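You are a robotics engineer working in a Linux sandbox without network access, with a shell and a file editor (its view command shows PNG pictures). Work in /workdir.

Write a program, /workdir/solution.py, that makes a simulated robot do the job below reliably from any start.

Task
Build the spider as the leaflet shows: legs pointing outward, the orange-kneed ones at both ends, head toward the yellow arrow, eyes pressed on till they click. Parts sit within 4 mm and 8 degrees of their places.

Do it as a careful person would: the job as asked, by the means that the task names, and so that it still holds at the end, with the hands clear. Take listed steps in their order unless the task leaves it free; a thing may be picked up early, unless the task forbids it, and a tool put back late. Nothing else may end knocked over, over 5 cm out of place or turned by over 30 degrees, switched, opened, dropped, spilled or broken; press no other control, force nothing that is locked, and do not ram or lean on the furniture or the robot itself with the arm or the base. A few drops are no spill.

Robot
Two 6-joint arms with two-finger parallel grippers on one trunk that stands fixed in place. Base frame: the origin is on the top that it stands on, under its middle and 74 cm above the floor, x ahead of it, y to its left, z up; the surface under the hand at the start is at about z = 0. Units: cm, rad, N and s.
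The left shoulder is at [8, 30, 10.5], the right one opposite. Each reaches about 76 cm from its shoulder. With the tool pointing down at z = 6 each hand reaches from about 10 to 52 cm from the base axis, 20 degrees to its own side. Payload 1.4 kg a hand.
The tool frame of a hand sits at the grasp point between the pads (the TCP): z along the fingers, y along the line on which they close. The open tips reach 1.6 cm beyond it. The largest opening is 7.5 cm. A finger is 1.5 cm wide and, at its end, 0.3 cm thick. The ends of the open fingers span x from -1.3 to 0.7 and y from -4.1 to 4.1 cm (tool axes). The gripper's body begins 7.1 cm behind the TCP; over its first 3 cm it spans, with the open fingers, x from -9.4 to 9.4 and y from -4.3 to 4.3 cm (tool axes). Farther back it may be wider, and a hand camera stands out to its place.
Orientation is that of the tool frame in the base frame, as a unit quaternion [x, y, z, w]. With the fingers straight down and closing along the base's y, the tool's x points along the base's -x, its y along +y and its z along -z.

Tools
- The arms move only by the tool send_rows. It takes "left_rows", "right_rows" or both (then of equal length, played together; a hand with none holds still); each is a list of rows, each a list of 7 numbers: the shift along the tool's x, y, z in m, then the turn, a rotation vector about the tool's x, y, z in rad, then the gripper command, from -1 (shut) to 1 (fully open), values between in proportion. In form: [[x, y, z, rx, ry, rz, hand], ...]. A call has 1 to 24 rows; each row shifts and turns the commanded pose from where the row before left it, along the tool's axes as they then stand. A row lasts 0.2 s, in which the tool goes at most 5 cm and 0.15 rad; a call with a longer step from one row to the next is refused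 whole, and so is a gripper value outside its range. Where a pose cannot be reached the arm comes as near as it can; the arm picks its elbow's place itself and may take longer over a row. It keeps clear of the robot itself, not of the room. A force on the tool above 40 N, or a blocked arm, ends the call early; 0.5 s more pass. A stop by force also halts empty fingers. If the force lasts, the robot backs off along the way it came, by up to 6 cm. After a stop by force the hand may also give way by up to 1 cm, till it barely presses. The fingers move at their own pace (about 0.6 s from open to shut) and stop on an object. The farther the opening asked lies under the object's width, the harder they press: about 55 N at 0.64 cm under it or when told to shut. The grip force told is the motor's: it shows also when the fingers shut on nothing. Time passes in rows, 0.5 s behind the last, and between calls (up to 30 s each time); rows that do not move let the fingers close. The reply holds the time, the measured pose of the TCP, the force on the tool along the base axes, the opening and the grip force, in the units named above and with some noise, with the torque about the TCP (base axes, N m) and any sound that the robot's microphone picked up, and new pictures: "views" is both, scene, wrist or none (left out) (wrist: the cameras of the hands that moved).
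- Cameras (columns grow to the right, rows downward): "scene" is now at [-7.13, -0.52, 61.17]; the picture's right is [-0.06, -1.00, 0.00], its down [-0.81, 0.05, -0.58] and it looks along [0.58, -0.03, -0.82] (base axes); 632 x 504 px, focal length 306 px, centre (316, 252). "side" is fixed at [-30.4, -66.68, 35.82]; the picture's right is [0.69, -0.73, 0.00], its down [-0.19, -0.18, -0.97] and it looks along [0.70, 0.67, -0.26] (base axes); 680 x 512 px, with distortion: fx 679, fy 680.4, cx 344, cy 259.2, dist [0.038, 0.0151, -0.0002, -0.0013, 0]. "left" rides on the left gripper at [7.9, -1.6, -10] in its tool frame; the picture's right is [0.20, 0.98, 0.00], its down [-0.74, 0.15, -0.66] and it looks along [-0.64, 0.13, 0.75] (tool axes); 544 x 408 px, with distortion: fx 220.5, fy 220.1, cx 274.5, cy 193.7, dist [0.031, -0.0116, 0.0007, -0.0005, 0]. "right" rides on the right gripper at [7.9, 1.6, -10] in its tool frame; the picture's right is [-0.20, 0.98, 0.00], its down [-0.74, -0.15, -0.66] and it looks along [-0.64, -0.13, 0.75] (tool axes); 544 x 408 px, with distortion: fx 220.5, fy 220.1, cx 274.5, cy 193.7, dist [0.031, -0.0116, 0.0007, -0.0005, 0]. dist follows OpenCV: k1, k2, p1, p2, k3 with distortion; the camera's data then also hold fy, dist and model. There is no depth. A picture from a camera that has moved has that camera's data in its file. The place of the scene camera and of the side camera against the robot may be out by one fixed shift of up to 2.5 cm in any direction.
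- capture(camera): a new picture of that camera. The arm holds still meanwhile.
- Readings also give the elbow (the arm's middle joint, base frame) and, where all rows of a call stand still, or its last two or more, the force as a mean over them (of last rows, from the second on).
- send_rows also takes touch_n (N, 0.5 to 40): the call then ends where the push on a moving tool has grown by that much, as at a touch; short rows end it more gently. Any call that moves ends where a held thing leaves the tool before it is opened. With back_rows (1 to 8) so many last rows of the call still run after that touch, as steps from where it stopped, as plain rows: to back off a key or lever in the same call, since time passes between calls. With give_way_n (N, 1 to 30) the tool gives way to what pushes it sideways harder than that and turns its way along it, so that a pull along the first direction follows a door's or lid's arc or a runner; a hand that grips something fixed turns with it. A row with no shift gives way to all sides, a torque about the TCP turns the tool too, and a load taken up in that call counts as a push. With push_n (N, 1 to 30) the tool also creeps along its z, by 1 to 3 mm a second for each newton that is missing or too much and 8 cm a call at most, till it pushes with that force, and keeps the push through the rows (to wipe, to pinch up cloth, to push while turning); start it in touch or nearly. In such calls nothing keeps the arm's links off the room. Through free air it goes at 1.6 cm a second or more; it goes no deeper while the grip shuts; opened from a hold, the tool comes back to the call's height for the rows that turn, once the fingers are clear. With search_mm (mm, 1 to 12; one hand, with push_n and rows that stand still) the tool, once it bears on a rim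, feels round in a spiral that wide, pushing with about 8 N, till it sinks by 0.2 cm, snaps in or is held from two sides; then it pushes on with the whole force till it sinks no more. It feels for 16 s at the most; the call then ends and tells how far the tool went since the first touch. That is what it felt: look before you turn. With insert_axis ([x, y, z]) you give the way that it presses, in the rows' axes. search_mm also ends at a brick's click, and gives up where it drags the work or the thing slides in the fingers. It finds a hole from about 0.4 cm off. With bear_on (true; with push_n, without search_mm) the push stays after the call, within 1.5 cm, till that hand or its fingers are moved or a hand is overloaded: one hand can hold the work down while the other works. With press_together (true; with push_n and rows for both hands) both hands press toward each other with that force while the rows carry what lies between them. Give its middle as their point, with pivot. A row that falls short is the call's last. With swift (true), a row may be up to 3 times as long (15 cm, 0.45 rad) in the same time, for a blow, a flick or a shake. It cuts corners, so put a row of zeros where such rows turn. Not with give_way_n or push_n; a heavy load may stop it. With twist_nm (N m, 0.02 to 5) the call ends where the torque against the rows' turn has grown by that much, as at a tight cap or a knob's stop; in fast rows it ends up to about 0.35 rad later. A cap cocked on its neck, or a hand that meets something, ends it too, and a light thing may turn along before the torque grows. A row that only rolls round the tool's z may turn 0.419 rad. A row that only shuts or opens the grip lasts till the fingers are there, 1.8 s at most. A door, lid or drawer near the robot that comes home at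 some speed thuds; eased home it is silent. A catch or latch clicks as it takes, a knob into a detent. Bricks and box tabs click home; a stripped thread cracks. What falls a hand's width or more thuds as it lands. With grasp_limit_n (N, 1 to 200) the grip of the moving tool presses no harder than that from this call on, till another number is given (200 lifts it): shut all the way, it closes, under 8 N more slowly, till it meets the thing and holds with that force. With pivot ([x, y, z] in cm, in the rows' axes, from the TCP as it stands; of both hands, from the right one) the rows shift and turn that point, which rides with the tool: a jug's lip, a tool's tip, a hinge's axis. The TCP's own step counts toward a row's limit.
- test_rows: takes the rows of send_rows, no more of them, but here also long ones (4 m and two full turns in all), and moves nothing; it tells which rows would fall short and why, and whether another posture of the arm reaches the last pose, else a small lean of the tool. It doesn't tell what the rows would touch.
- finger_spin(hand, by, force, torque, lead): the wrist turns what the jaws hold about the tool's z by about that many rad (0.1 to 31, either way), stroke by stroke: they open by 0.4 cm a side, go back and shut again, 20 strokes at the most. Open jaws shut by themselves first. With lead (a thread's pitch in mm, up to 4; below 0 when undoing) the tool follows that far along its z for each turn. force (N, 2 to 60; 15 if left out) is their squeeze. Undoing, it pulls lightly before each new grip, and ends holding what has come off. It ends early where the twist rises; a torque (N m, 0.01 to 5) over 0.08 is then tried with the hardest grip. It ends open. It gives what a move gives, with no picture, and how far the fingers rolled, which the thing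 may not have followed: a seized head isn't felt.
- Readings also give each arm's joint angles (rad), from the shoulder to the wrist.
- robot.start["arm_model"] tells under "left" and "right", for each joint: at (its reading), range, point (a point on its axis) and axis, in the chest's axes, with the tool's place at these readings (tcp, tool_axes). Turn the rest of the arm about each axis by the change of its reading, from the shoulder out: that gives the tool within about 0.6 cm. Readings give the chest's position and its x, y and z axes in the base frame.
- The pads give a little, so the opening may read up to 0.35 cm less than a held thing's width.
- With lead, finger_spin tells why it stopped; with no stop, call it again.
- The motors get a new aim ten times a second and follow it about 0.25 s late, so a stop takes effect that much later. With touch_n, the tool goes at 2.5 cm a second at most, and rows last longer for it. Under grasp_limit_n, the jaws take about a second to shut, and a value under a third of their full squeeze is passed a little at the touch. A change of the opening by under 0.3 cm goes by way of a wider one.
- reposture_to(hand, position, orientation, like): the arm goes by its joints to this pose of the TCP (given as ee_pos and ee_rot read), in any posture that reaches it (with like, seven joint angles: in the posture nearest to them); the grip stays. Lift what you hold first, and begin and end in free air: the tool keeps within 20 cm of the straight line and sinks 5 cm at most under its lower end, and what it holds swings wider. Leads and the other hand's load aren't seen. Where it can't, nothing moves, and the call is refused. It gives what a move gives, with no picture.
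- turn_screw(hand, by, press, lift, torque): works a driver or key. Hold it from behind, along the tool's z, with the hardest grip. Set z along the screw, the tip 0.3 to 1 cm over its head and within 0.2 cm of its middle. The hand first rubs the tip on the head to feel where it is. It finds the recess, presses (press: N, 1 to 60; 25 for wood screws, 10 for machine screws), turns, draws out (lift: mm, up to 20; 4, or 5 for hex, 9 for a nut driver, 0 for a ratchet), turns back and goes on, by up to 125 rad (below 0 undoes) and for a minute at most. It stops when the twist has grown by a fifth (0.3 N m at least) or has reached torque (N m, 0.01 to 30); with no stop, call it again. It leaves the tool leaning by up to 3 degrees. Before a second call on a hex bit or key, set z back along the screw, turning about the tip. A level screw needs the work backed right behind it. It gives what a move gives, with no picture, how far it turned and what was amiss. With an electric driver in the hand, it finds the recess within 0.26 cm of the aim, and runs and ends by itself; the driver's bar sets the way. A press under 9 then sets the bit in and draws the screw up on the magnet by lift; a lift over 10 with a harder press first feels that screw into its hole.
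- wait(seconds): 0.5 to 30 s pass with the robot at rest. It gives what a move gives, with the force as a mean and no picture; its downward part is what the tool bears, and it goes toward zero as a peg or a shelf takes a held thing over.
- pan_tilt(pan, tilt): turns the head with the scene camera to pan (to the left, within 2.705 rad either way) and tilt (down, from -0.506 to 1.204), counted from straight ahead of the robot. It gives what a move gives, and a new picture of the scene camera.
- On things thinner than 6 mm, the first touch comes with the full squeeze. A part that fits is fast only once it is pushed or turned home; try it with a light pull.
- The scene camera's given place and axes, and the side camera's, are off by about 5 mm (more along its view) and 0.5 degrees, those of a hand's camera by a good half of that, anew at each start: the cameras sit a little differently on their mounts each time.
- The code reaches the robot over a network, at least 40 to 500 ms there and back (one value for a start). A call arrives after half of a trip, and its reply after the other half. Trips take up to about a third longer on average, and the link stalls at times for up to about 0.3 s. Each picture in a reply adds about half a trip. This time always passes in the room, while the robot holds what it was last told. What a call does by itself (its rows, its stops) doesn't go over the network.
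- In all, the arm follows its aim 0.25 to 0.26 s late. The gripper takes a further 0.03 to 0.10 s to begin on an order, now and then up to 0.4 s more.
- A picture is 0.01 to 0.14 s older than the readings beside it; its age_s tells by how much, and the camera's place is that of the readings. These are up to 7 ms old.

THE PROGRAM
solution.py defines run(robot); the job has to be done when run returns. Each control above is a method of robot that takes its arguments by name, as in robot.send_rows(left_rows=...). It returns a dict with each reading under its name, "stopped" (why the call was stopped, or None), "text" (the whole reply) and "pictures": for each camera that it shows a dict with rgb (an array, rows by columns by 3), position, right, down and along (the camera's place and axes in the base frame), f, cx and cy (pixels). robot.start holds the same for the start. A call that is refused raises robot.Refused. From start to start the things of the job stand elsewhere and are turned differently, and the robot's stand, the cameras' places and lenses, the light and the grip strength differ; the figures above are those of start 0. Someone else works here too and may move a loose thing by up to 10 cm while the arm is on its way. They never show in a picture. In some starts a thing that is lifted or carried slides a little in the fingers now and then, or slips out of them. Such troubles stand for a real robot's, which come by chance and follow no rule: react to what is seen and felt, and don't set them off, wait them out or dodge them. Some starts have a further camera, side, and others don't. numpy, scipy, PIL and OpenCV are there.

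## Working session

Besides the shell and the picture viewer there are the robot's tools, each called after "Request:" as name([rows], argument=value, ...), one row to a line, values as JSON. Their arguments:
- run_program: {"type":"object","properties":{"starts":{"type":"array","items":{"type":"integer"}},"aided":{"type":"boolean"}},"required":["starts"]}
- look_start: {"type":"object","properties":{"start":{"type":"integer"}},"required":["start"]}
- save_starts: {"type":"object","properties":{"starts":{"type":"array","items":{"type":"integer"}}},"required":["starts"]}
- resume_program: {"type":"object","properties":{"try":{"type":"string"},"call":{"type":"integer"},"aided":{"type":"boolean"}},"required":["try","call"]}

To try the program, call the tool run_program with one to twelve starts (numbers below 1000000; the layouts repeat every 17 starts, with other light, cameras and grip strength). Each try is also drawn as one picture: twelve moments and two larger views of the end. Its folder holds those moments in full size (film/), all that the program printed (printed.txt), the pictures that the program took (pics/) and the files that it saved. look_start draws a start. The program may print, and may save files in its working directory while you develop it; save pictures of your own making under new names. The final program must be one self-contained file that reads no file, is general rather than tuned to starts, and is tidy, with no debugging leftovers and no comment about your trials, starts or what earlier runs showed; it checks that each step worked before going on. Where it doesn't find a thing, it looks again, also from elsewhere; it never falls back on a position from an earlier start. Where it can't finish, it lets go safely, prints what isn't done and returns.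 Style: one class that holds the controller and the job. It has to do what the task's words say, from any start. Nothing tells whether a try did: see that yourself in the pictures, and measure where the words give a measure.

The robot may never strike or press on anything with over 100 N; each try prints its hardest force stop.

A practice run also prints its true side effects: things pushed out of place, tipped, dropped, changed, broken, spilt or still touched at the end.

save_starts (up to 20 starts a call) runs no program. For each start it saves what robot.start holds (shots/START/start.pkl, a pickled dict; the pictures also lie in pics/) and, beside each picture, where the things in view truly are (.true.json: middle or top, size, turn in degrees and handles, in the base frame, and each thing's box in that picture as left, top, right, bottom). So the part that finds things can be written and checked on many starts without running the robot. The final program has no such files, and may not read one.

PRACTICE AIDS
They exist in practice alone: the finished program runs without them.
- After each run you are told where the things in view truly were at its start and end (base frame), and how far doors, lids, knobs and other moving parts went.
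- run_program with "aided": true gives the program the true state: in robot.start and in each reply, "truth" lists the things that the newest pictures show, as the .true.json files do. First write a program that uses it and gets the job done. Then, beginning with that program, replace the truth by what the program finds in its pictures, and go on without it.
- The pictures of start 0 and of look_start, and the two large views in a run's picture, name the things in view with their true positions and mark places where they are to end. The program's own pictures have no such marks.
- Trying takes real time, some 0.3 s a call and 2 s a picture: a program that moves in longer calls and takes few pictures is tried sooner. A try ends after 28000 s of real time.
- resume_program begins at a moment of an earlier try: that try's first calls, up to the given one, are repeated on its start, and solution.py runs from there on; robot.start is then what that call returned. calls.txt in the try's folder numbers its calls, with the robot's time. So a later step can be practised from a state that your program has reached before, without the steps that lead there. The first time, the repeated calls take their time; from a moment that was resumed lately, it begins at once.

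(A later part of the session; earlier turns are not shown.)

View /workdir/tmp/m0.png

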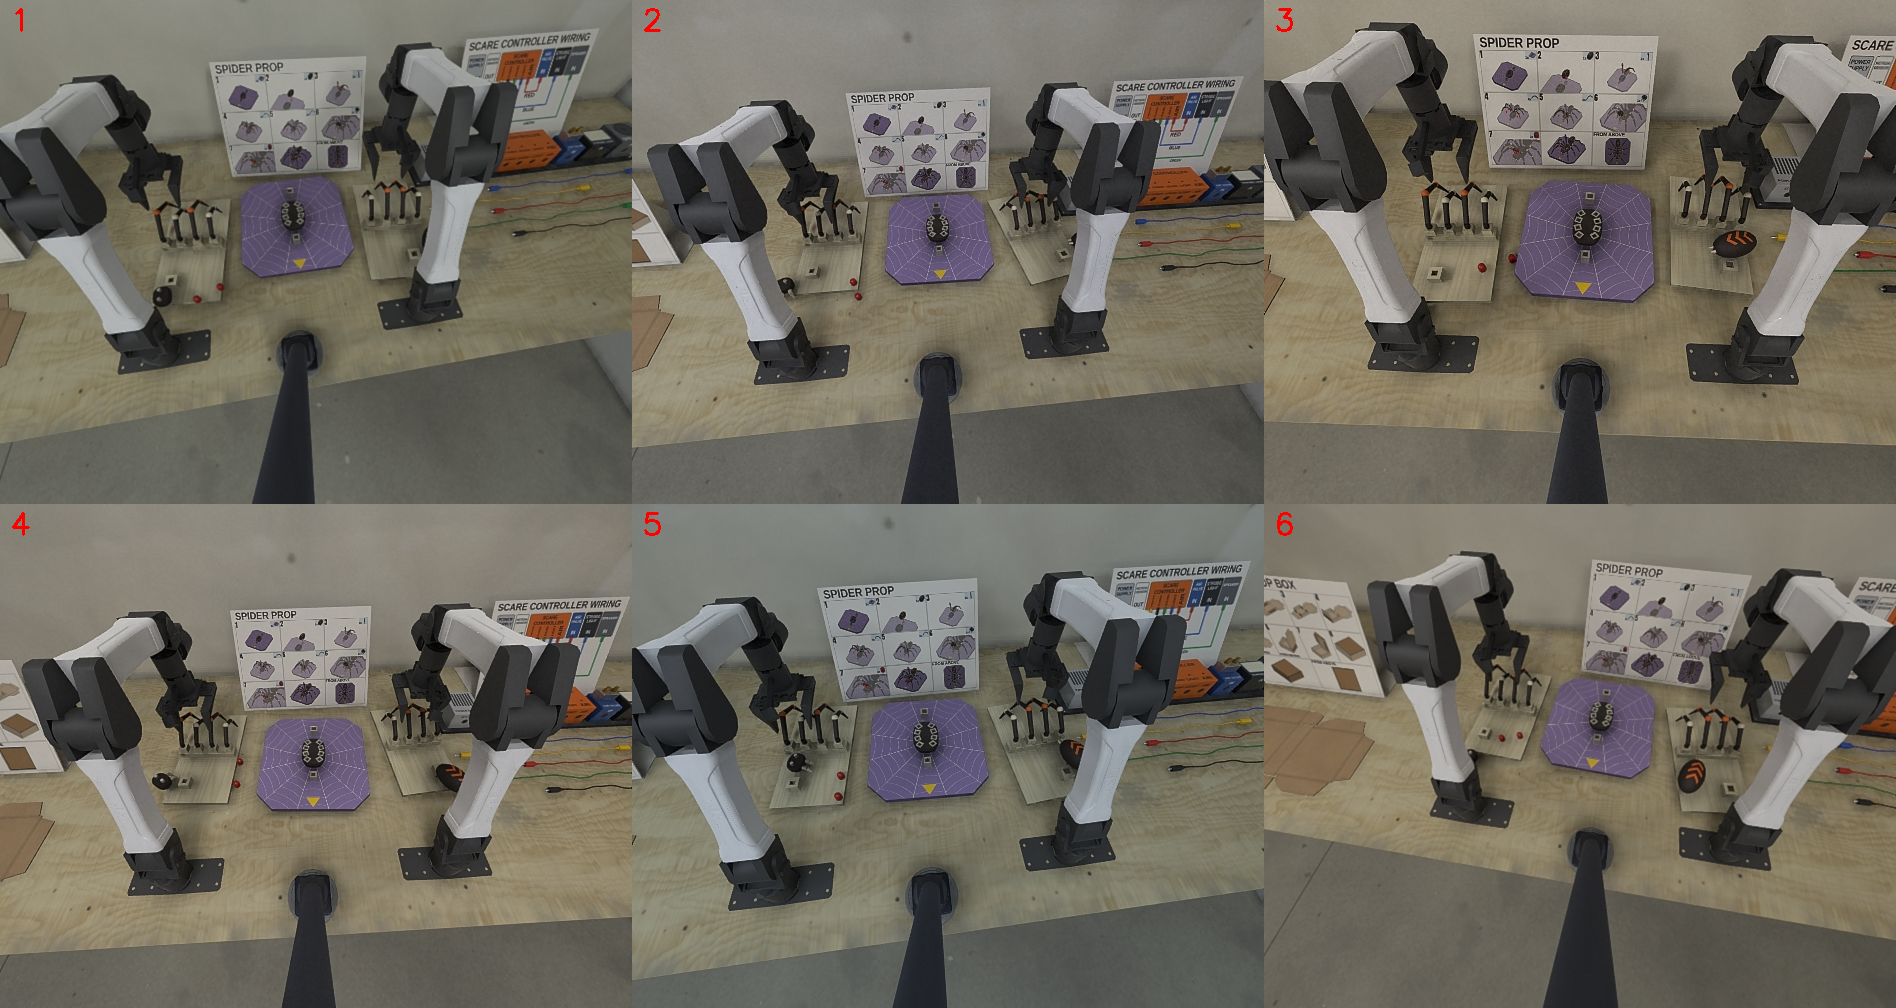

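View /workdir/tmp/m1.png

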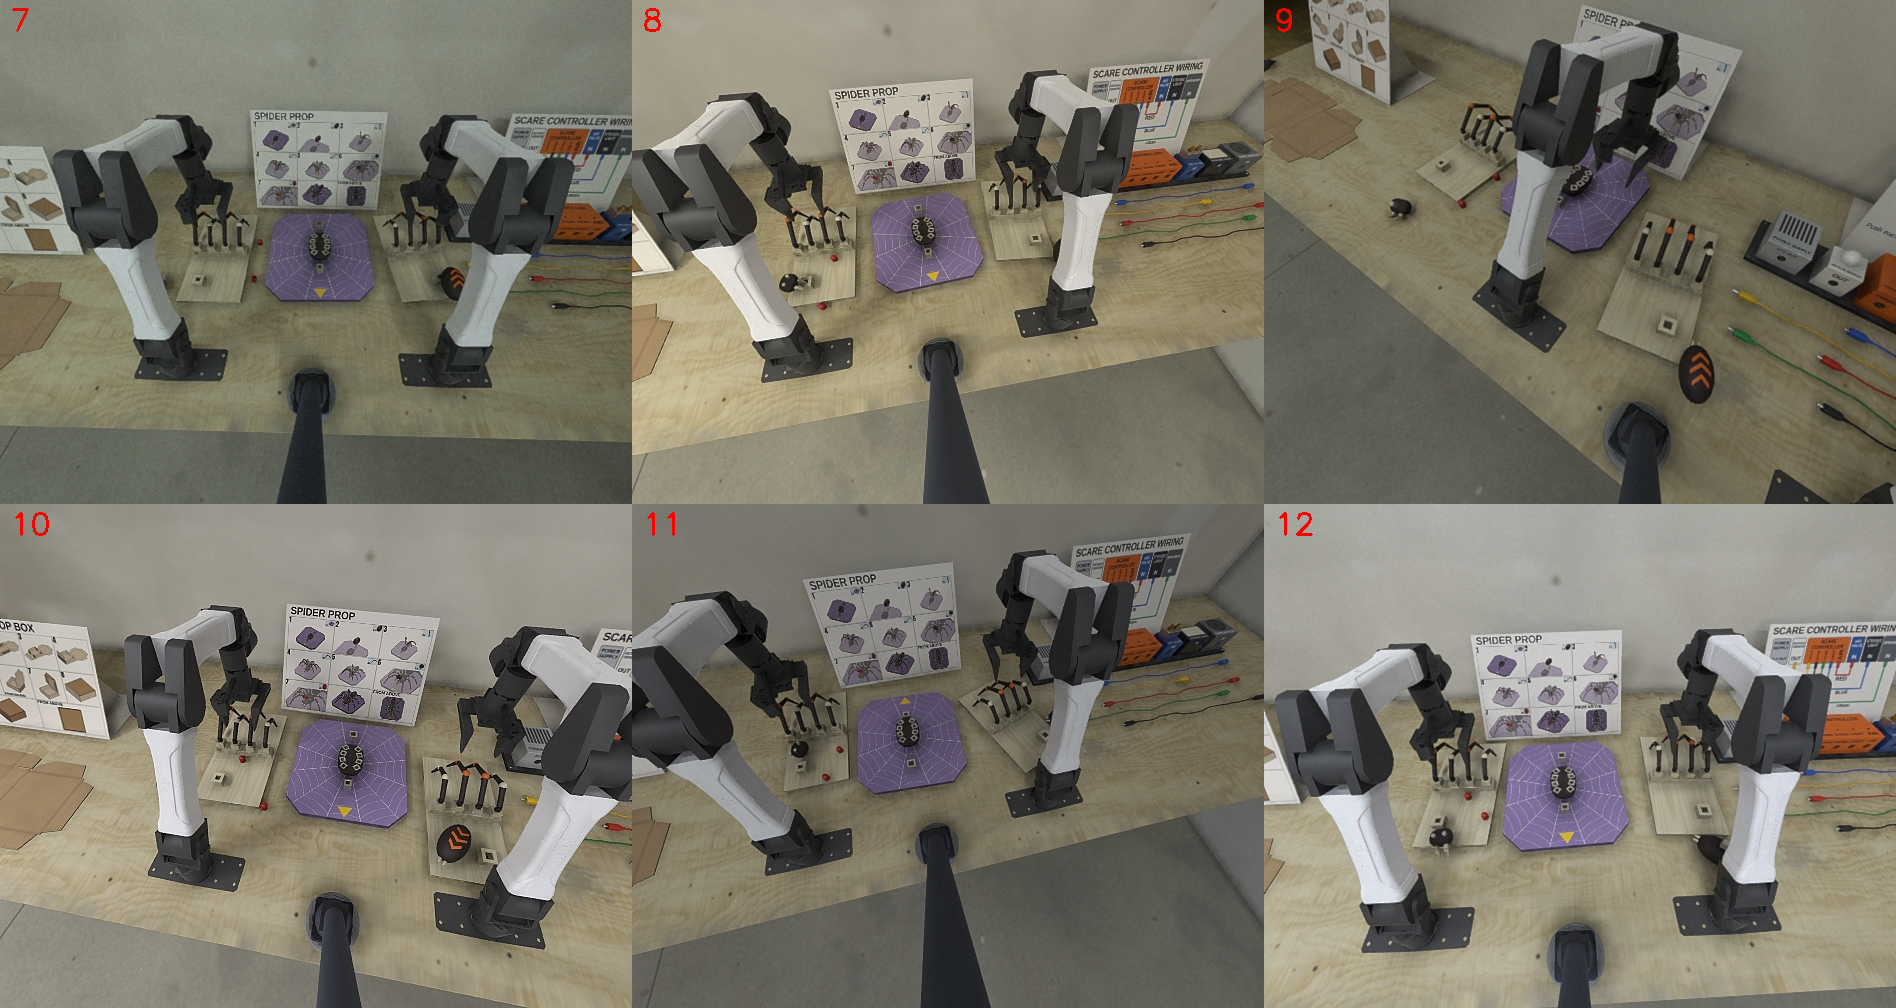

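```bash
cd /workdir; mkdir -p dev
cat > dev/base.py <<'E'
import pickle, time
import numpy as np
from scipy.spatial.transform import Rotation as Rot
np.set_printoptions(precision=2, suppress=True, linewidth=160)

def pose(R=None, p=(0,0,0)):
    T=np.eye(4)
    if R is not None: T[:3,:3]=R
    T[:3,3]=p
    return T
def rot(axis,deg): return Rot.from_euler(axis,deg,degrees=True).as_matrix()
def inv(T): return pose(T[:3,:3].T,-T[:3,:3].T@T[:3,3])
DOWN=np.diag([-1.,1,-1])
def tool(p,yaw=0,pitch=0,roll=0): return pose(rot('z',yaw)@DOWN@rot('y',pitch)@rot('x',roll),p)
def rv(R): return Rot.from_matrix(R).as_rotvec()

class X:
    def __init__(s,robot):
        s.r=robot; s.last=robot.start; s.log=[('start',None,robot.start)]
        s.grip={'left':1,'right':1}
        s.cmd={h:s.T(h) for h in('left','right')}
    def call(s,name,tag=None,**kw):
        o=getattr(s.r,name)(**kw); s.log.append((name,dict(kw,tag=tag,cmd={h:s.cmd[h].copy() for h in s.cmd}),o))
        if 'left_ee_pos' in o: s.last=o
        if o.get('stopped'): print('STOPPED',name,o['stopped'])
        return o
    def T(s,h): return pose(Rot.from_quat(s.last[h+'_ee_rot']).as_matrix(),s.last[h+'_ee_pos'])
    def rows(s,A,B,g,n):
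        out=[];w=rv(A[:3,:3].T@B[:3,:3]);P=A
        for i in range(1,n+1):
            Q=pose(A[:3,:3]@Rot.from_rotvec(w*i/n).as_matrix(),A[:3,3]+(B[:3,3]-A[:3,3])*i/n)
            D=inv(P)@Q; out.append([*map(float,D[:3,3]/100),*map(float,rv(D[:3,:3])),float(g)]);P=Q
        return out
    def go(s,step=3,hold=1,grip={},show=True,extra={},**tg):
        s.grip.update(grip)
        n=1
        for h,B in tg.items():
            A=s.cmd[h]; n=max(n,int(np.ceil(max(np.linalg.norm(B[:3,3]-A[:3,3])/step,np.linalg.norm(rv(A[:3,:3].T@B[:3,:3]))/0.13))))
        R={h:s.rows(s.cmd[h],B,s.grip[h],n)+[[0]*6+[s.grip[h]]]*hold for h,B in tg.items()}
        for h,B in tg.items(): s.cmd[h]=B.copy()
        for i in range(0,n+hold,24):
            o=s.call('send_rows',**{h+'_rows':R[h][i:i+24] for h in R},**extra)
        if show:
          for h,B in tg.items():
            T=s.T(h); print('t%.1f'%o['time'],h,'cmd',B[:3,3],'err',T[:3,3]-B[:3,3],np.degrees(rv(T[:3,:3]@B[:3,:3].T)),'F',o[h+'_ft_force'],'op',o[h+'_opening'],'q',np.array(o[h+'_joint angles']))
        return o
    def cap(s,c,tag=None): return s.call('capture',tag,camera=c)
    def save(s): pickle.dump(s.log,open('log.pkl','wb'))
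def run(robot):
    x=X(robot)
    try: main(x)
    finally: x.save()
E
cat > dev/e1.py <<'E'
def main(x):
    import os,sys
    print(os.getcwd(),os.listdir('.'),sys.version)
    o=x.go(left=tool([39.7,29.6,22]),right=tool([39.7,-29.6,22]))
    print(o['text']); print(list(o))
    for i in range(3): x.go(left=x.cmd['left'],right=x.cmd['right'])
    x.go(left=tool([30,28,16]),right=tool([26,-33,16]))
    o=x.cap('left'); print(o['text']); print(list(o)); x.cap('right')
    x.go(left=tool([36,6,18],-30,-20))
    x.cap('left')
    x.go(left=tool([36,3,10],-30,-10))
    x.cap('left')
    x.go(left=tool([48,8,18],0,20))
    x.cap('left')
    x.go(left=tool([48,-3,18],0,20))
    x.cap('left')
    x.cap('scene')
    for i in range(8): x.go(left=tool([48-0.1*(i+1),-3,18],0,20))
    for i in range(8): x.go(left=tool([47.2,-3+0.1*(i+1),18],0,20))
    for i in range(8): x.go(left=tool([47.2,-2.2,18-0.1*(i+1)],0,20))
E
cat dev/base.py dev/e1.py > solution.py
```

```text
(no output)
```

Request:
run_program(starts=[0], aided=true)

```text
start 0: the program ran to its end; ended at 44 s after 40 calls; force stops 1, the hardest at 40 N; side effects: none; picture: runs/002_start0/film.png
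truly, at the start (base frame, cm): web board middle [34.7, 1.5, 2.6], turned -93.0 degrees; long spider leg middle [37.9, -27.8, 6.1], turned 5.0 degrees; long spider leg middle [37.6, -23.7, 6.1], turned 5.0 degrees; short spider leg middle [37.0, -32.1, 5.5], turned 5.0 degrees; short spider leg middle [35.9, -19.6, 5.5], turned 5.0 degrees; short spider leg middle [44.5, 21.9, 5.5], turned 0.0 degrees; short spider leg middle [44.4, 30.3, 5.5], turned 0.0 degrees; long spider leg middle [45.8, 26.1, 6.1], turned 0.0 degrees; long spider leg middle [45.7, 34.5, 6.1], turned 0.0 degrees; spider abdomen middle [23.8, -36.6, 3.6], turned -96.0 degrees; spider head middle [30.1, 33.9, 3.8], turned 47.0 degrees; spider eye middle [25.9, 21.4, 2.2], turned -53.0 degrees; spider eye middle [35.8, 20.2, 2.2], turned 4.0 degrees; parts stand middle [39.2, 28.2, 2.4], turned -90.0 degrees; parts stand middle [31.2, -26.3, 2.4], turned -85.0 degrees; yellow plug middle [34.9, -46.0, 0.7], turned 176.0 degrees
truly, at the end (base frame, cm): web board middle [34.7, 1.5, 2.6], turned -93.0 degrees; long spider leg middle [37.9, -27.8, 6.1], turned 5.0 degrees; long spider leg middle [37.6, -23.7, 6.1], turned 5.0 degrees; short spider leg middle [37.0, -32.1, 5.5], turned 5.0 degrees; short spider leg middle [35.9, -19.6, 5.5], turned 5.0 degrees; short spider leg middle [44.5, 21.9, 5.5], turned 0.0 degrees; short spider leg middle [44.4, 30.3, 5.5], turned 0.0 degrees; long spider leg middle [45.8, 26.1, 6.1], turned 0.0 degrees; long spider leg middle [45.7, 34.5, 6.1], turned 0.0 degrees; spider abdomen middle [23.8, -36.6, 3.6], turned -96.0 degrees; spider head middle [30.1, 33.9, 3.8], turned 47.0 degrees; spider eye middle [25.9, 21.4, 2.2], turned -53.0 degrees; spider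 eye middle [35.8, 20.2, 2.2], turned 4.0 degrees; parts stand middle [31.2, -26.3, 2.4], turned -85.0 degrees; green plug middle [26.5, -48.0, 0.7], turned 176.0 degrees; yellow plug middle [34.9, -46.0, 0.7], turned 176.0 degrees
0.   0.88 1.48 1.52 0.29]
t25.1 left cmd [47.2 -3.  18. ] err [-7.83  8.64 -7.79] [ -6.21 -20.2  -15.93] F [2.8, -1.5, 1.1] op 7.51 q [0.58 0.74 0.   0.89 1.48 1.52 0.29]
t26.3 left cmd [47.2 -2.9 18. ] err [-7.94  8.67 -7.85] [ -6.1  -20.08 -15.95] F [-1.3, 0.3, -0.7] op 7.51 q [0.58 0.74 0.   0.91 1.47 1.52 0.29]
t27.5 left cmd [47.2 -2.8 18. ] err [-7.85  8.58 -7.8 ] [ -6.21 -20.31 -15.93] F [-1.4, 0.8, -0.8] op 7.51 q [0.58 0.74 0.   0.9  1.47 1.52 0.29]
t28.7 left cmd [47.2 -2.7 18. ] err [-7.81  8.53 -7.79] [ -6.19 -20.31 -15.82] F [0.4, -0.4, -0.4] op 7.51 q [0.58 0.74 0.   0.9  1.47 1.52 0.29]
t29.8 left cmd [47.2 -2.6 18. ] err [-7.81  8.44 -7.88] [ -6.19 -20.31 -15.82] F [2.9, -2.0, 1.6] op 7.51 q [0.58 0.74 0.   0.91 1.46 1.52 0.29]
t31.0 left cmd [47.2 -2.5 18. ] err [-7.83  8.41 -7.89] [ -6.19 -20.2  -15.82] F [2.8, -1.4, 1.6] op 7.51 q [0.57 0.73 0.   0.92 1.46 1.52 0.28]
t32.2 left cmd [47.2 -2.4 18. ] err [-7.79  8.37 -7.9 ] [ -6.21 -20.2  -15.93] F [0.7, -1.3, -0.5] op 7.51 q [0.57 0.73 0.   0.92 1.46 1.52 0.28]
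t33.4 left cmd [47.2 -2.3 18. ] err [-7.74  8.4  -7.9 ] [ -6.21 -20.2  -15.93] F [0.4, -1.0, -0.5] op 7.51 q [0.57 0.73 0.   0.92 1.46 1.52 0.28]
t34.5 left cmd [47.2 -2.2 18. ] err [-7.74  8.37 -7.83] [ -6.33 -20.31 -15.91] F [3.3, -2.4, 1.8] op 7.51 q [0.57 0.73 0.   0.92 1.46 1.52 0.28]
t35.7 left cmd [47.2 -2.2 17.9] err [-7.73  8.39 -7.78] [ -6.21 -20.31 -15.93] F [3.1, -1.7, 1.1] op 7.51 q [0.57 0.73 0.   0.92 1.46 1.52 0.28]
t36.9 left cmd [47.2 -2.2 17.8] err [-7.69  8.44 -7.81] [ -6.21 -20.31 -15.93] F [3.7, -2.1, 0.2] op 7.51 q [0.57 0.73 0.   0.93 1.46 1.52 0.28]
t38.0 left cmd [47.2 -2.2 17.7] err [-7.72  8.46 -7.81] [ -6.21 -20.2  -15.93] F [1.4, -0.3, 0.7] op 7.51 q [0.57 0.73 0.   0.93 1.45 1.52 0.28]
t39.2 left cmd [47.2 -2.2 17.6] err [-7.67  8.44 -7.72] [ -6.21 -20.31 -15.93] F [-1.6, 0.2, -1.9] op 7.51 q [0.57 0.73 0.   0.93 1.45 1.52 0.28]
t40.4 left cmd [47.2 -2.2 17.5] err [-7.59  8.4  -7.64] [ -6.33 -20.54 -15.91] F [1.7, -1.4, 0.7] op 7.51 q [0.57 0.73 0.   0.93 1.45 1.52 0.28]
t41.5 left cmd [47.2 -2.2 17.4] err [-7.59  8.4  -7.55] [ -6.33 -20.54 -15.91] F [-0.1, -0.6, -0.3] op 7.51 q [0.57 0.73 0.   0.93 1.45 1.52 0.28]
t42.7 left cmd [47.2 -2.2 17.3] err [-7.54  8.4  -7.48] [ -6.33 -20.54 -15.91] F [-1.0, 0.4, -0.1] op 7.51 q [0.56 0.73 0.   0.93 1.44 1.52 0.28]
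t43.8 left cmd [47.2 -2.2 17.2] err [-7.5   8.37 -7.38] [ -6.33 -20.66 -15.91] F [0.8, -0.5, 0.7] op 7.51 q [0.56 0.73 0.   0.93 1.44 1.52 0.28]
```

```bash
cd /workdir; ls -R runs/002_start0 | head -50; cut -c1-220 runs/002_start0/printed.txt | head -64; head -12 runs/002_start0/calls.txt | cut -c1-200
```

```text
runs/002_start0:
calls.txt
film
film.png
log.pkl
pics
printed.txt
solution.py

runs/002_start0/film:
00_0s.png
01_7s.png
02_7s.png
03_12s.png
04_16s.png
05_22s.png
06_22s.png
07_28s.png
08_33s.png
09_39s.png
10_39s.png
11_44s.png

runs/002_start0/pics:
000_left.json
000_left.png
000_right.json
000_right.png
000_scene.json
000_scene.png
000_side.json
000_side.png
007_left.json
007_left.png
008_right.json
008_right.png
010_left.json
010_left.png
013_left.json
013_left.png
015_left.json
015_left.png
017_left.json
017_left.png
018_scene.json
018_scene.png
/workdir/runs/002_start0 ['.link', 'solution.py', 'printed.txt', 'pics'] 3.13.15 (main, Aug  5 2026, 12:25:43) [GCC 15.3.0]
t1.1 left cmd [39.7 29.6 22. ] err [-0.05  0.05 -7.11] [-0.34  0.46 -0.11] F [-6.9, 0.1, -4.4] op 7.51 q [0.01 0.45 0.   1.18 1.52 1.57 0.01]
t1.1 right cmd [ 39.7 -29.6  22. ] err [ 0.05 -0.09 -7.49] [ 0.23  1.38 -0.11] F [-0.7, 0.4, -0.5] op 7.51 q [0.01 0.47 0.   1.17 1.53 1.57 0.01]
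time: 1.1
left_ee_pos: [39.65, 29.65, 14.89]
left_ee_rot: [0.001, 1.0, -0.003, -0.004]
left_ft_force: [-6.9, 0.1, -4.4]
left_wrist_torque: [0.0, -0.03, 0.01]
left_opening: 7.51
left_grip_force: 0.1
left_joint angles: [0.007, 0.449, 0.0, 1.18, 1.522, 1.566, 0.005]
left_elbow: [19.42, 29.88, 34.3]
left hand out of reach, approached as far as the arm can: row 2 (row 2: joint 4 at its end (1 is at the shoulder); short by 1.4 cm and 0.0 rad)
right_ee_pos: [39.75, -29.69, 14.51]
right_ee_rot: [0.001, 1.0, 0.002, -0.012]
right_ft_force: [-0.7, 0.4, -0.5]
right_wrist_torque: [-0.01, -0.05, 0.01]
right_opening: 7.51
right_grip_force: 0.1
right_joint angles: [0.005, 0.466, 0.0, 1.171, 1.527, 1.567, 0.007]
right_elbow: [19.91, -29.89, 34.1]
right hand out of reach, approached as far as the arm can: row 2 (row 2: joint 4 at its end (1 is at the shoulder); short by 2.3 cm and 0.0 rad)
left joints allow a turn about the tool's z of: [2.094, -2.094]
right joints allow a turn about the tool's z of: [2.094, -2.094]
chest position: [-0.0, -0.0, 10.51]
chest axes: [[1.0, 0.0, 0.0], [0.0, 1.0, 0.0], [0.0, 0.0, 1.0]]
head pan, tilt: [-0.058, 0.955]
['stopped', 'text', 'time', 'left_ee_pos', 'left_ee_rot', 'left_ft_force', 'left_wrist_torque', 'left_opening', 'left_grip_force', 'left_joint angles', 'left_elbow', 'left hand out of reach, approached as far as the arm 
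t2.3 left cmd [39.7 29.6 22. ] err [-0.03  0.   -7.1 ] [-0.34  0.34 -0.11] F [-1.2, -0.6, -1.3] op 7.51 q [0.01 0.45 0.   1.18 1.52 1.57 0.01]
t2.3 right cmd [ 39.7 -29.6  22. ] err [ 0.05 -0.09 -7.5 ] [ 0.23  1.38 -0.11] F [-0.2, -0.3, -1.3] op 7.51 q [0.01 0.47 0.   1.17 1.53 1.57 0.01]
t3.4 left cmd [39.7 29.6 22. ] err [-0.03  0.   -7.1 ] [-0.34  0.34 -0.11] F [-1.7, -0.7, -1.0] op 7.51 q [0.01 0.45 0.   1.18 1.52 1.57 0.01]
t3.4 right cmd [ 39.7 -29.6  22. ] err [ 0.06 -0.09 -7.49] [ 0.23  1.38 -0.11] F [-1.4, 0.5, 0.3] op 7.51 q [0.01 0.47 0.   1.17 1.53 1.57 0.01]
t4.6 left cmd [39.7 29.6 22. ] err [-0.02  0.   -7.09] [-0.34  0.34 -0.11] F [-2.0, 0.4, -0.5] op 7.51 q [0.01 0.45 0.   1.18 1.52 1.57 0.01]
t4.6 right cmd [ 39.7 -29.6  22. ] err [ 0.06 -0.09 -7.49] [ 0.23  1.38 -0.11] F [-0.7, -0.2, -0.2] op 7.51 q [0.01 0.47 0.   1.17 1.53 1.57 0.01]
t6.7 left cmd [30. 28. 16.] err [-0.21  0.13 -6.88] [-0.46  0.69 -0.11] F [1.4, 0.6, 0.5] op 7.51 q [0.06 0.06 0.   1.9  1.19 1.56 0.06]
t6.7 right cmd [ 26. -33.  16.] err [-0.06 -0.08 -7.04] [ 0.34  1.6  -0.23] F [1.7, 0.2, 0.8] op 7.51 q [-0.13 -0.07  0.    2.03  1.2   1.57 -0.12]
taken
['stopped', 'text', 'taken', 'truth', 'pictures']
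t10.2 left cmd [36.  6. 18.] err [-0.42  0.25 -6.75] [-0.03  0.95  0.18] F [-1.1, 1.2, -1.6] op 7.51 q [0.68 0.27 0.   1.57 0.97 1.61 0.15]
STOPPED send_rows stopped in row 4 (left hand): the force on the tool passed its limit at 40 N (the readings are from after the stop); the commanded pose is now the measured one
t11.9 left cmd [36.  3. 10.] err [-0.37  1.56 -2.93] [-2.37 -3.28  0.07] F [2.0, -1.7, 1.4] op 7.51 q [0.7  0.41 0.   1.53 0.96 1.61 0.18]
t13.8 left cmd [48.  8. 18.] err [-7.35 -1.07 -7.02] [ -6.18 -20.54 -16.42] F [-7.7, 3.8, -3.9] op 7.51 q [0.54 0.78 0.   0.8  1.53 1.52 0.24]
t15.1 left cmd [48. -3. 18.] err [-7.81  8.44 -7.21] [ -6.44 -20.54 -15.89] F [-6.6, 5.1, -2.1] op 7.51 q [0.57 0.8  0.   0.78 1.53 1.52 0.28]
t16.9 left cmd [47.9 -3.  18. ] err [-7.81  8.5  -7.44] [ -6.23 -20.31 -16.04] F [3.5, -1.6, 1.9] op 7.51 q [0.57 0.79 0.   0.79 1.52 1.52 0.28]
t18.1 left cmd [47.8 -3.  18. ] err [-7.85  8.5  -7.48] [ -6.21 -20.2  -15.93] F [2.6, -2.4, 0.8] op 7.51 q [0.58 0.79 0.   0.81 1.52 1.52 0.28]
t19.3 left cmd [47.7 -3.  18. ] err [-7.86  8.56 -7.61] [ -6.21 -20.2  -15.93] F [1.8, -0.6, 0.0] op 7.51 q [0.58 0.78 0.   0.83 1.51 1.52 0.28]
t20.5 left cmd [47.6 -3.  18. ] err [-7.92  8.64 -7.66] [ -6.21 -20.2  -15.93] F [3.5, -1.2, 1.6] op 7.51 q [0.58 0.77 0.   0.85 1.5  1.52 0.28]
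t21.6 left cmd [47.5 -3.  18. ] err [-7.87  8.57 -7.71] [ -6.21 -20.2  -15.93] F [3.4, -2.0, 1.2] op 7.51 q [0.58 0.76 0.   0.86 1.49 1.52 0.29]
t22.8 left cmd [47.4 -3.  18. ] err [-7.9   8.59 -7.76] [ -6.21 -20.2  -15.93] F [1.3, -1.7, 1.1] op 7.51 q [0.58 0.76 0.   0.87 1.48 1.52 0.29]
t24.0 left cmd [47.3 -3.  18. ] err [-7.85  8.62 -7.77] [ -6.23 -20.31 -16.04] F [1.6, -1.8, -0.4] op 7.51 q [0.58 0.75 0.   0.88 1.48 1.52 0.29]
t25.1 left cmd [47.2 -3.  18. ] err [-7.83  8.64 -7.79] [ -6.21 -20.2  -15.93] F [2.8, -1.5, 1.1] op 7.51 q [0.58 0.74 0.   0.89 1.48 1.52 0.29]
t26.3 left cmd [47.2 -2.9 18. ] err [-7.94  8.67 -7.85] [ -6.1  -20.08 -15.95] F [-1.3, 0.3, -0.7] op 7.51 q [0.58 0.74 0.   0.91 1.47 1.52 0.29]
t27.5 left cmd [47.2 -2.8 18. ] err [-7.85  8.58 -7.8 ] [ -6.21 -20.31 -15.93] F [-1.4, 0.8, -0.8] op 7.51 q [0.58 0.74 0.   0.9  1.47 1.52 0.29]
t28.7 left cmd [47.2 -2.7 18. ] err [-7.81  8.53 -7.79] [ -6.19 -20.31 -15.82] F [0.4, -0.4, -0.4] op 7.51 q [0.58 0.74 0.   0.9  1.47 1.52 0.29]
t29.8 left cmd [47.2 -2.6 18. ] err [-7.81  8.44 -7.88] [ -6.19 -20.31 -15.82] F [2.9, -2.0, 1.6] op 7.51 q [0.58 0.74 0.   0.91 1.46 1.52 0.29]
t31.0 left cmd [47.2 -2.5 18. ] err [-7.83  8.41 -7.89] [ -6.19 -20.2  -15.82] F [2.8, -1.4, 1.6] op 7.51 q [0.57 0.73 0.   0.92 1.46 1.52 0.28]
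t32.2 left cmd [47.2 -2.4 18. ] err [-7.79  8.37 -7.9 ] [ -6.21 -20.2  -15.93] F [0.7, -1.3, -0.5] op 7.51 q [0.57 0.73 0.   0.92 1.46 1.52 0.28]
t33.4 left cmd [47.2 -2.3 18. ] err [-7.74  8.4  -7.9 ] [ -6.21 -20.2  -15.93] F [0.4, -1.0, -0.5] op 7.51 q [0.57 0.73 0.   0.92 1.46 1.52 0.28]
t34.5 left cmd [47.2 -2.2 18. ] err [-7.74  8.37 -7.83] [ -6.33 -20.31 -15.91] F [3.3, -2.4, 1.8] op 7.51 q [0.57 0.73 0.   0.92 1.46 1.52 0.28]
t35.7 left cmd [47.2 -2.2 17.9] err [-7.73  8.39 -7.78] [ -6.21 -20.31 -15.93] F [3.1, -1.7, 1.1] op 7.51 q [0.57 0.73 0.   0.92 1.46 1.52 0.28]
t36.9 left cmd [47.2 -2.2 17.8] err [-7.69  8.44 -7.81] [ -6.21 -20.31 -15.93] F [3.7, -2.1, 0.2] op 7.51 q [0.57 0.73 0.   0.93 1.46 1.52 0.28]
t38.0 left cmd [47.2 -2.2 17.7] err [-7.72  8.46 -7.81] [ -6.21 -20.2  -15.93] F [1.4, -0.3, 0.7] op 7.51 q [0.57 0.73 0.   0.93 1.45 1.52 0.28]
t39.2 left cmd [47.2 -2.2 17.6] err [-7.67  8.44 -7.72] [ -6.21 -20.31 -15.93] F [-1.6, 0.2, -1.9] op 7.51 q [0.57 0.73 0.   0.93 1.45 1.52 0.28]
t40.4 left cmd [47.2 -2.2 17.5] err [-7.59  8.4  -7.64] [ -6.33 -20.54 -15.91] F [1.7, -1.4, 0.7] op 7.51 q [0.57 0.73 0.   0.93 1.45 1.52 0.28]
1 1.1 s send_rows
2 2.3 s send_rows
3 3.4 s send_rows
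4 4.6 s send_rows
5 6.7 s send_rows
6 7.1 s capture
7 7.5 s capture
8 10.2 s send_rows
9 10.4 s capture
10 11.9 s send_rows
11 12.3 s capture
12 13.8 s send_rows
```

View /workdir/runs/002_start0/film.png

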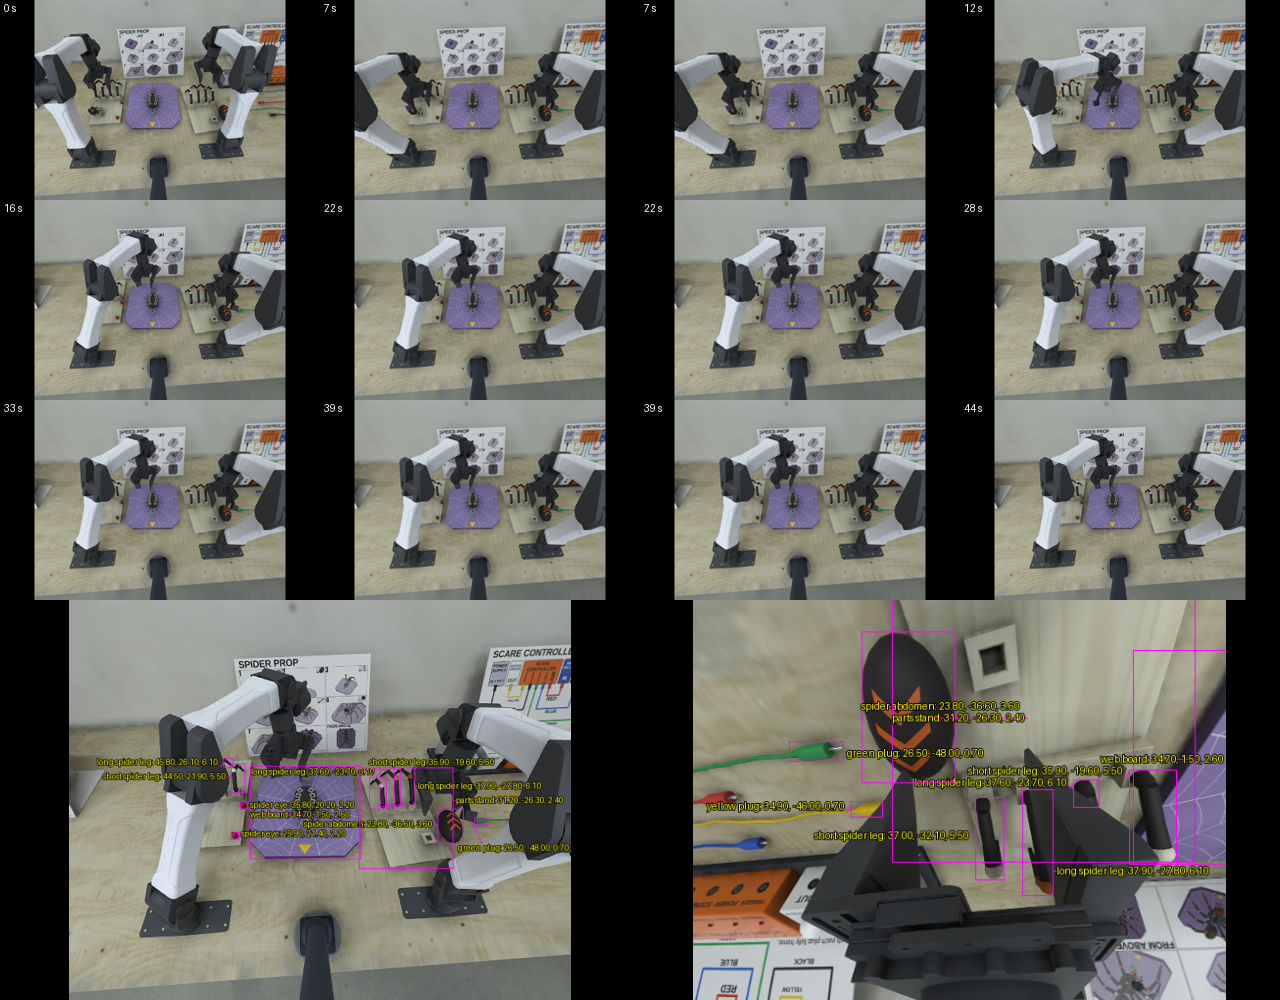

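```bash
cd /workdir; cat > dev/kin.py <<'E'

class Kin:
    """q = (yaw, shoulder, elbow, wrist pitch, wrist yaw, roll), own convention"""
    def __init__(s,model,chest):
        P=np.array(model['point'])+chest; A=np.array(model['axis']); s.A=A
        s.at=np.array(model['at'])[[0,1,3,4,5,6]]; rg=np.array(model['range'])[[0,1,3,4,5,6]]
        R=Rot.from_matrix(np.array(model['tool_axes']).T).as_matrix(); tcp=np.array(model['tcp'])+chest
        s.base=np.array([P[0,0],P[0,1],P[1,2]]); s.r0=np.linalg.norm(P[1,:2]-P[0,:2])
        s.l1=np.linalg.norm(P[3]-P[1]); s.l2=np.linalg.norm(P[4]-P[3])
        W=P[5]+A[5]*((P[6]-P[5])@A[5]); s.l3=np.linalg.norm(W-P[4])
        s.off=R.T@(tcp-W)
        n=np.cross([0,0,1],P[1]-P[0]); n/=np.linalg.norm(n)
        d=(W-P[4])/s.l3
        s.sign=np.sign([A[0,2],A[1]@n,A[3]@n,A[4]@n,A[5]@np.cross(n,d),A[6]@R[:,2]])
        s.q0=s.ik(pose(R,tcp))
        lim=s.q0[:,None]+s.sign[:,None]*(rg-s.at[:,None]); s.lo=lim.min(1); s.hi=lim.max(1)
    def from_reading(s,a): return s.q0+s.sign*(np.array(a)[[0,1,3,4,5,6]]-s.at)
    def ik(s,T):
        R=T[:3,:3]; W=T[:3,3]-R@s.off-s.base
        yaw=np.arctan2(W[1],W[0]); c,sn=np.cos(yaw),np.sin(yaw)
        M=np.array([[c,sn,0],[-sn,c,0],[0,0,1]])@R   # = Ry(p) Rx(w) Rz(r)
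        w=-np.arcsin(np.clip(M[1,2],-1,1)); p=np.arctan2(M[0,2],M[2,2]); p=(p+0.5)%(2*np.pi)-0.5; r=np.arctan2(M[1,0],M[1,1])
        u=np.hypot(W[0],W[1])-s.r0-s.l3*np.sin(p); v=W[2]-s.l3*np.cos(p)
        ce=(u*u+v*v-s.l1**2-s.l2**2)/(2*s.l1*s.l2)
        if abs(ce)>1: return None
        e=np.arccos(ce); sh=np.arctan2(u,v)-np.arctan2(s.l2*np.sin(e),s.l1+s.l2*ce)
        return np.array([yaw,sh,e,p-sh-e,w,r])
    def margin(s,T):
        q=s.ik(T)
        return -9 if q is None else min((q-s.lo).min(),(s.hi-q).min())
    def fk(s,q):
        a=np.cumsum(q[1:4]); L=np.array([s.l1,s.l2,s.l3])
        u=s.r0+L@np.sin(a); W=s.base+[u*np.cos(q[0]),u*np.sin(q[0]),L@np.cos(a)]
        R=(Rot.from_euler('z',q[0])*Rot.from_euler('YXZ',[a[2],q[4],q[5]])).as_matrix()
        return pose(R,W+R@s.off)
E
cat dev/base.py dev/kin.py > dev/lib0.py; cd dev; python3 - <<'E'
from lib0 import *
L=pickle.load(open('../runs/002_start0/log.pkl','rb'))
st=L[0][2]
for h in('left','right'):
    k=Kin(st['arm_model'][h],st['chest position'])
    print(k.base,k.r0,k.l1,k.l2,k.l3,k.off,k.sign,np.degrees(k.lo),np.degrees(k.hi))
    for n,kw,o in L[:16]:
        if h+'_ee_pos' in o:
            T=pose(Rot.from_quat(o[h+'_ee_rot']).as_matrix(),o[h+'_ee_pos']);F=k.fk(k.from_reading(o[h+'_joint angles']))
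            print(F[:3,3]-T[:3,3],np.degrees(rv(F[:3,:3].T@T[:3,:3])),end=';')
    print()
k=Kin(st['arm_model']['left'],st['chest position'])
print('max z by radius & outward pitch (camera inner side)')
for pit in(-30,-15,0,10,20,30,45,60):
    row=[]
    for r in range(5,76,5):
        zs=[z for z in np.arange(0,50,.5) if k.margin(tool([6+r,30,z],0,-pit))>0]
        row.append('%4.1f-%4.1f'%(min(zs),max(zs)) if zs else '   --    ')
    print('%3d'%pit,' '.join(row))
print('   ',' '.join('%9d'%r for r in range(5,76,5)))
print(tool([0,0,0],0,-30)[:3,2])
print(L[6][2]['truth'] if 'truth' in L[6][2] else 0)
E
```

```text
[ 6.   30.   10.51] 2.000099997500125 26.40647837179354 25.21747608306589 7.402268588612589 [ 4.4   0.   16.62] [-1.  1.  1.  1. -1. -1.] [-172.99  -87.98  -11.78  -74.24  -88.   -117.99] [148.01 118.02 161.22 101.76  88.   118.01]
[-0.01  0.02 -0.01] [ 0.07 -0.09  0.01];[-0.01  0.02 -0.02] [ 0.07 -0.09  0.  ];[0.01 0.   0.03] [ 0.07  0.03 -0.11];[0.01 0.   0.03] [ 0.07  0.03 -0.11];[-0.    0.    0.02] [ 0.07  0.03 -0.11];[0.   0.05 0.03] [0.1  0.06 0.  ];[0.02 0.01 0.01] [-0.07  0.05  0.08];[ 0.02  0.02 -0.  ] [ 0.08 -0.08  0.07];[-0.02 -0.01  0.04] [-0.09 -0.03 -0.02];[-0.01 -0.    0.02] [ 0.03 -0.   -0.04];
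[  6.   -30.    10.51] 2.000099997500125 26.403647475301593 25.219425052923 7.39986241401042 [ 4.4  -0.01 16.63] [1. 1. 1. 1. 1. 1.] [-148.    -88.    -11.76  -74.24  -88.   -118.  ] [173.   118.   161.24 101.76  88.   118.  ]
[0.   0.01 0.01] [-0.03 -0.03 -0.01];[ 0.01 -0.05  0.03] [-0.02  0.09 -0.  ];[ 0.01 -0.05  0.04] [-0.02  0.09 -0.  ];[ 0.   -0.05  0.03] [-0.02  0.09 -0.  ];[ 0.   -0.05  0.03] [-0.02  0.09 -0.  ];[0.   0.01 0.05] [-0.05  0.06  0.05];[0.01 0.01 0.05] [-0.05  0.17  0.05];[-0.01 -0.    0.06] [-0.15  0.06  0.11];[-0.02  0.01  0.06] [-0.03  0.06  0.11];[-0.01  0.01  0.06] [-0.03  0.06  0.05];
max z by radius & outward pitch (camera inner side)
-30  0.0- 9.5  0.0-10.0  0.0- 9.5  0.0- 8.5  0.0- 5.5  0.0- 1.0    --        --        --        --        --        --        --        --        --    
-15  0.0-10.5  0.0-12.5  0.0-13.0  0.0-13.0  0.0-12.0  0.0- 9.5  0.0- 6.0    --        --        --        --        --        --        --        --    
  0  0.0-11.5  0.0-14.5  0.0-17.0  0.0-17.5  0.0-17.5  0.0-16.5  0.0-14.5  0.0-11.0  0.0- 5.0    --        --        --        --        --        --    
 10  0.0-12.0  0.0-16.5  0.0-19.5  0.0-21.0  0.0-21.5  0.0-21.0  0.0-19.5  0.0-17.0  0.0-12.5  0.0- 4.5    --        --        --        --        --    
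 20  0.0-13.0  0.0-19.0  0.0-22.5  0.0-25.0  0.0-25.5  0.0-25.5  0.0-25.0  0.0-22.5  0.0-19.0  0.0-13.5  0.0- 2.5    --        --        --        --    
 30  2.5-15.0  0.0-22.5  0.0-26.5  0.0-29.0  0.0-30.0  0.0-30.5  0.0-30.0  0.0-28.0  0.0-25.0  0.0-20.0  0.0-13.0  0.0- 1.0    --        --        --    
 45    --      6.5-29.0  0.0-33.0  0.0-36.0  0.0-37.0  0.0-37.5  0.0-37.0  0.0-35.5  0.0-33.0  0.0-29.0  0.0-24.0  0.0-17.0  0.0- 6.0    --        --    
 60    --        --     10.0-41.0  3.5-43.5  2.0-44.5  0.0-44.5  0.0-44.0  0.0-42.5  0.0-40.0  0.0-37.0  0.0-33.0  0.0-28.0  0.0-21.0  0.0- 9.5    --    
            5        10        15        20        25        30        35        40        45        50        55        60        65        70        75
[ 0.5   0.   -0.87]
[{'name': 'web board', 'centre': [34.7, 1.5, 2.6], 'size': [30.0, 32.0, 5.2], 'yaw': -93.0, 'tilt': 0, 'foot_top_z': [0.0, 5.2]}, {'name': 'long spider leg', 'centre': [37.9, -27.8, 6.1], 'size': [14.5, 1.3, 9.8], 'yaw': 5.0, 'tilt': 0, 'foot_top_z': [1.2, 11.0]}, {'name': 'long spider leg', 'centre': [37.6, -23.7, 6.1], 'size': [14.5, 1.3, 9.8], 'yaw': 5.0, 'tilt': 0, 'foot_top_z': [1.2, 11.0]}, {'name': 'short spider leg', 'centre': [37.0, -32.1, 5.5], 'size': [11.8, 1.3, 8.6], 'yaw': 5.0, 'tilt': 0, 'foot_top_z': [1.2, 9.8]}, {'name': 'short spider leg', 'centre': [35.9, -19.6, 5.5], 'size': [11.8, 1.3, 8.6], 'yaw': 5.0, 'tilt': 0, 'foot_top_z': [1.2, 9.8]}, {'name': 'short spider leg', 'centre': [44.5, 21.9, 5.5], 'size': [11.8, 1.3, 8.6], 'yaw': 0.0, 'tilt': 0, 'foot_top_z': [1.2, 9.8]}, {'name': 'short spider leg', 'centre': [44.4, 30.3, 5.5], 'size': [11.8, 1.3, 8.6], 'yaw': 0.0, 'tilt': 0, 'foot_top_z': [1.2, 9.8]}, {'name': 'long spider leg', 'centre': [45.8, 26.1, 6.1], 'size': [14.5, 1.3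, 9.8], 'yaw': 0.0, 'tilt': 0, 'foot_top_z': [1.2, 11.0]}, {'name': 'long spider leg', 'centre': [45.7, 34.5, 6.1], 'size': [14.5, 1.3, 9.8], 'yaw': 0.0, 'tilt': 0, 'foot_top_z': [1.2, 11.0]}, {'name': 'spider abdomen', 'centre': [23.8, -36.6, 3.6], 'size': [5.8, 10.4, 7.3], 'yaw': -96.0, 'tilt': 0, 'foot_top_z': [0.0, 7.3]}, {'name': 'spider head', 'centre': [30.1, 33.9, 3.8], 'size': [4.8, 5.3, 5.2], 'yaw': 47.0, 'tilt': 0, 'foot_top_z': [1.2, 6.4]}, {'name': 'spider eye', 'centre': [25.9, 21.4, 2.2], 'size': [1.7, 1.7, 1.9], 'yaw': -53.0, 'tilt': 0, 'foot_top_z': [1.2, 3.1]}, {'name': 'spider eye', 'centre': [35.8, 20.2, 2.2], 'size': [1.7, 1.7, 1.9], 'yaw': 4.0, 'tilt': 0, 'foot_top_z': [1.2, 3.1]}, {'name': 'parts stand', 'centre': [31.2, -26.3, 2.4], 'size': [17.0, 32.0, 4.8], 'yaw': -85.0, 'tilt': 0, 'foot_top_z': [0.0, 4.8]}, {'name': 'parts stand', 'centre': [39.2, 28.2, 2.4], 'size': [17.0, 32.0, 4.8], 'yaw': -90.0, 'tilt': 0, 'foot_top_z': [0.0, 4.8]}, {'name': 'green plug', 'centre': [26.5, -48.0, 0.7], 'size': [1.4, 1.4, 5.4], 'yaw': 176.0, 'tilt': 90, 'foot_top_z': [0.0, 1.4]}]
```

```bash
cd /workdir; cat > mont.py <<'E'
import sys,cv2,numpy as np,os
# mont.py out cols scale files...
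out,cols,s=sys.argv[1],int(sys.argv[2]),float(sys.argv[3]); ims=[]
for f in sys.argv[4:]:
    im=cv2.imread(f); im=cv2.resize(im,(int(544*s),int(408*s)),interpolation=cv2.INTER_CUBIC if s>1 else cv2.INTER_AREA); cv2.putText(im,os.path.basename(f)[:-4],(5,18),0,.6,(0,0,255),2); ims.append(im)
while len(ims)%cols: ims.append(ims[0]*0)
cv2.imwrite(out,np.vstack([np.hstack(ims[i:i+cols]) for i in range(0,len(ims),cols)]))
E
python3 mont.py tmp/a.png 2 1.5 runs/002_start0/pics/{007_left,010_left,013_left,015_left}.png
```

```text
(no output)
```

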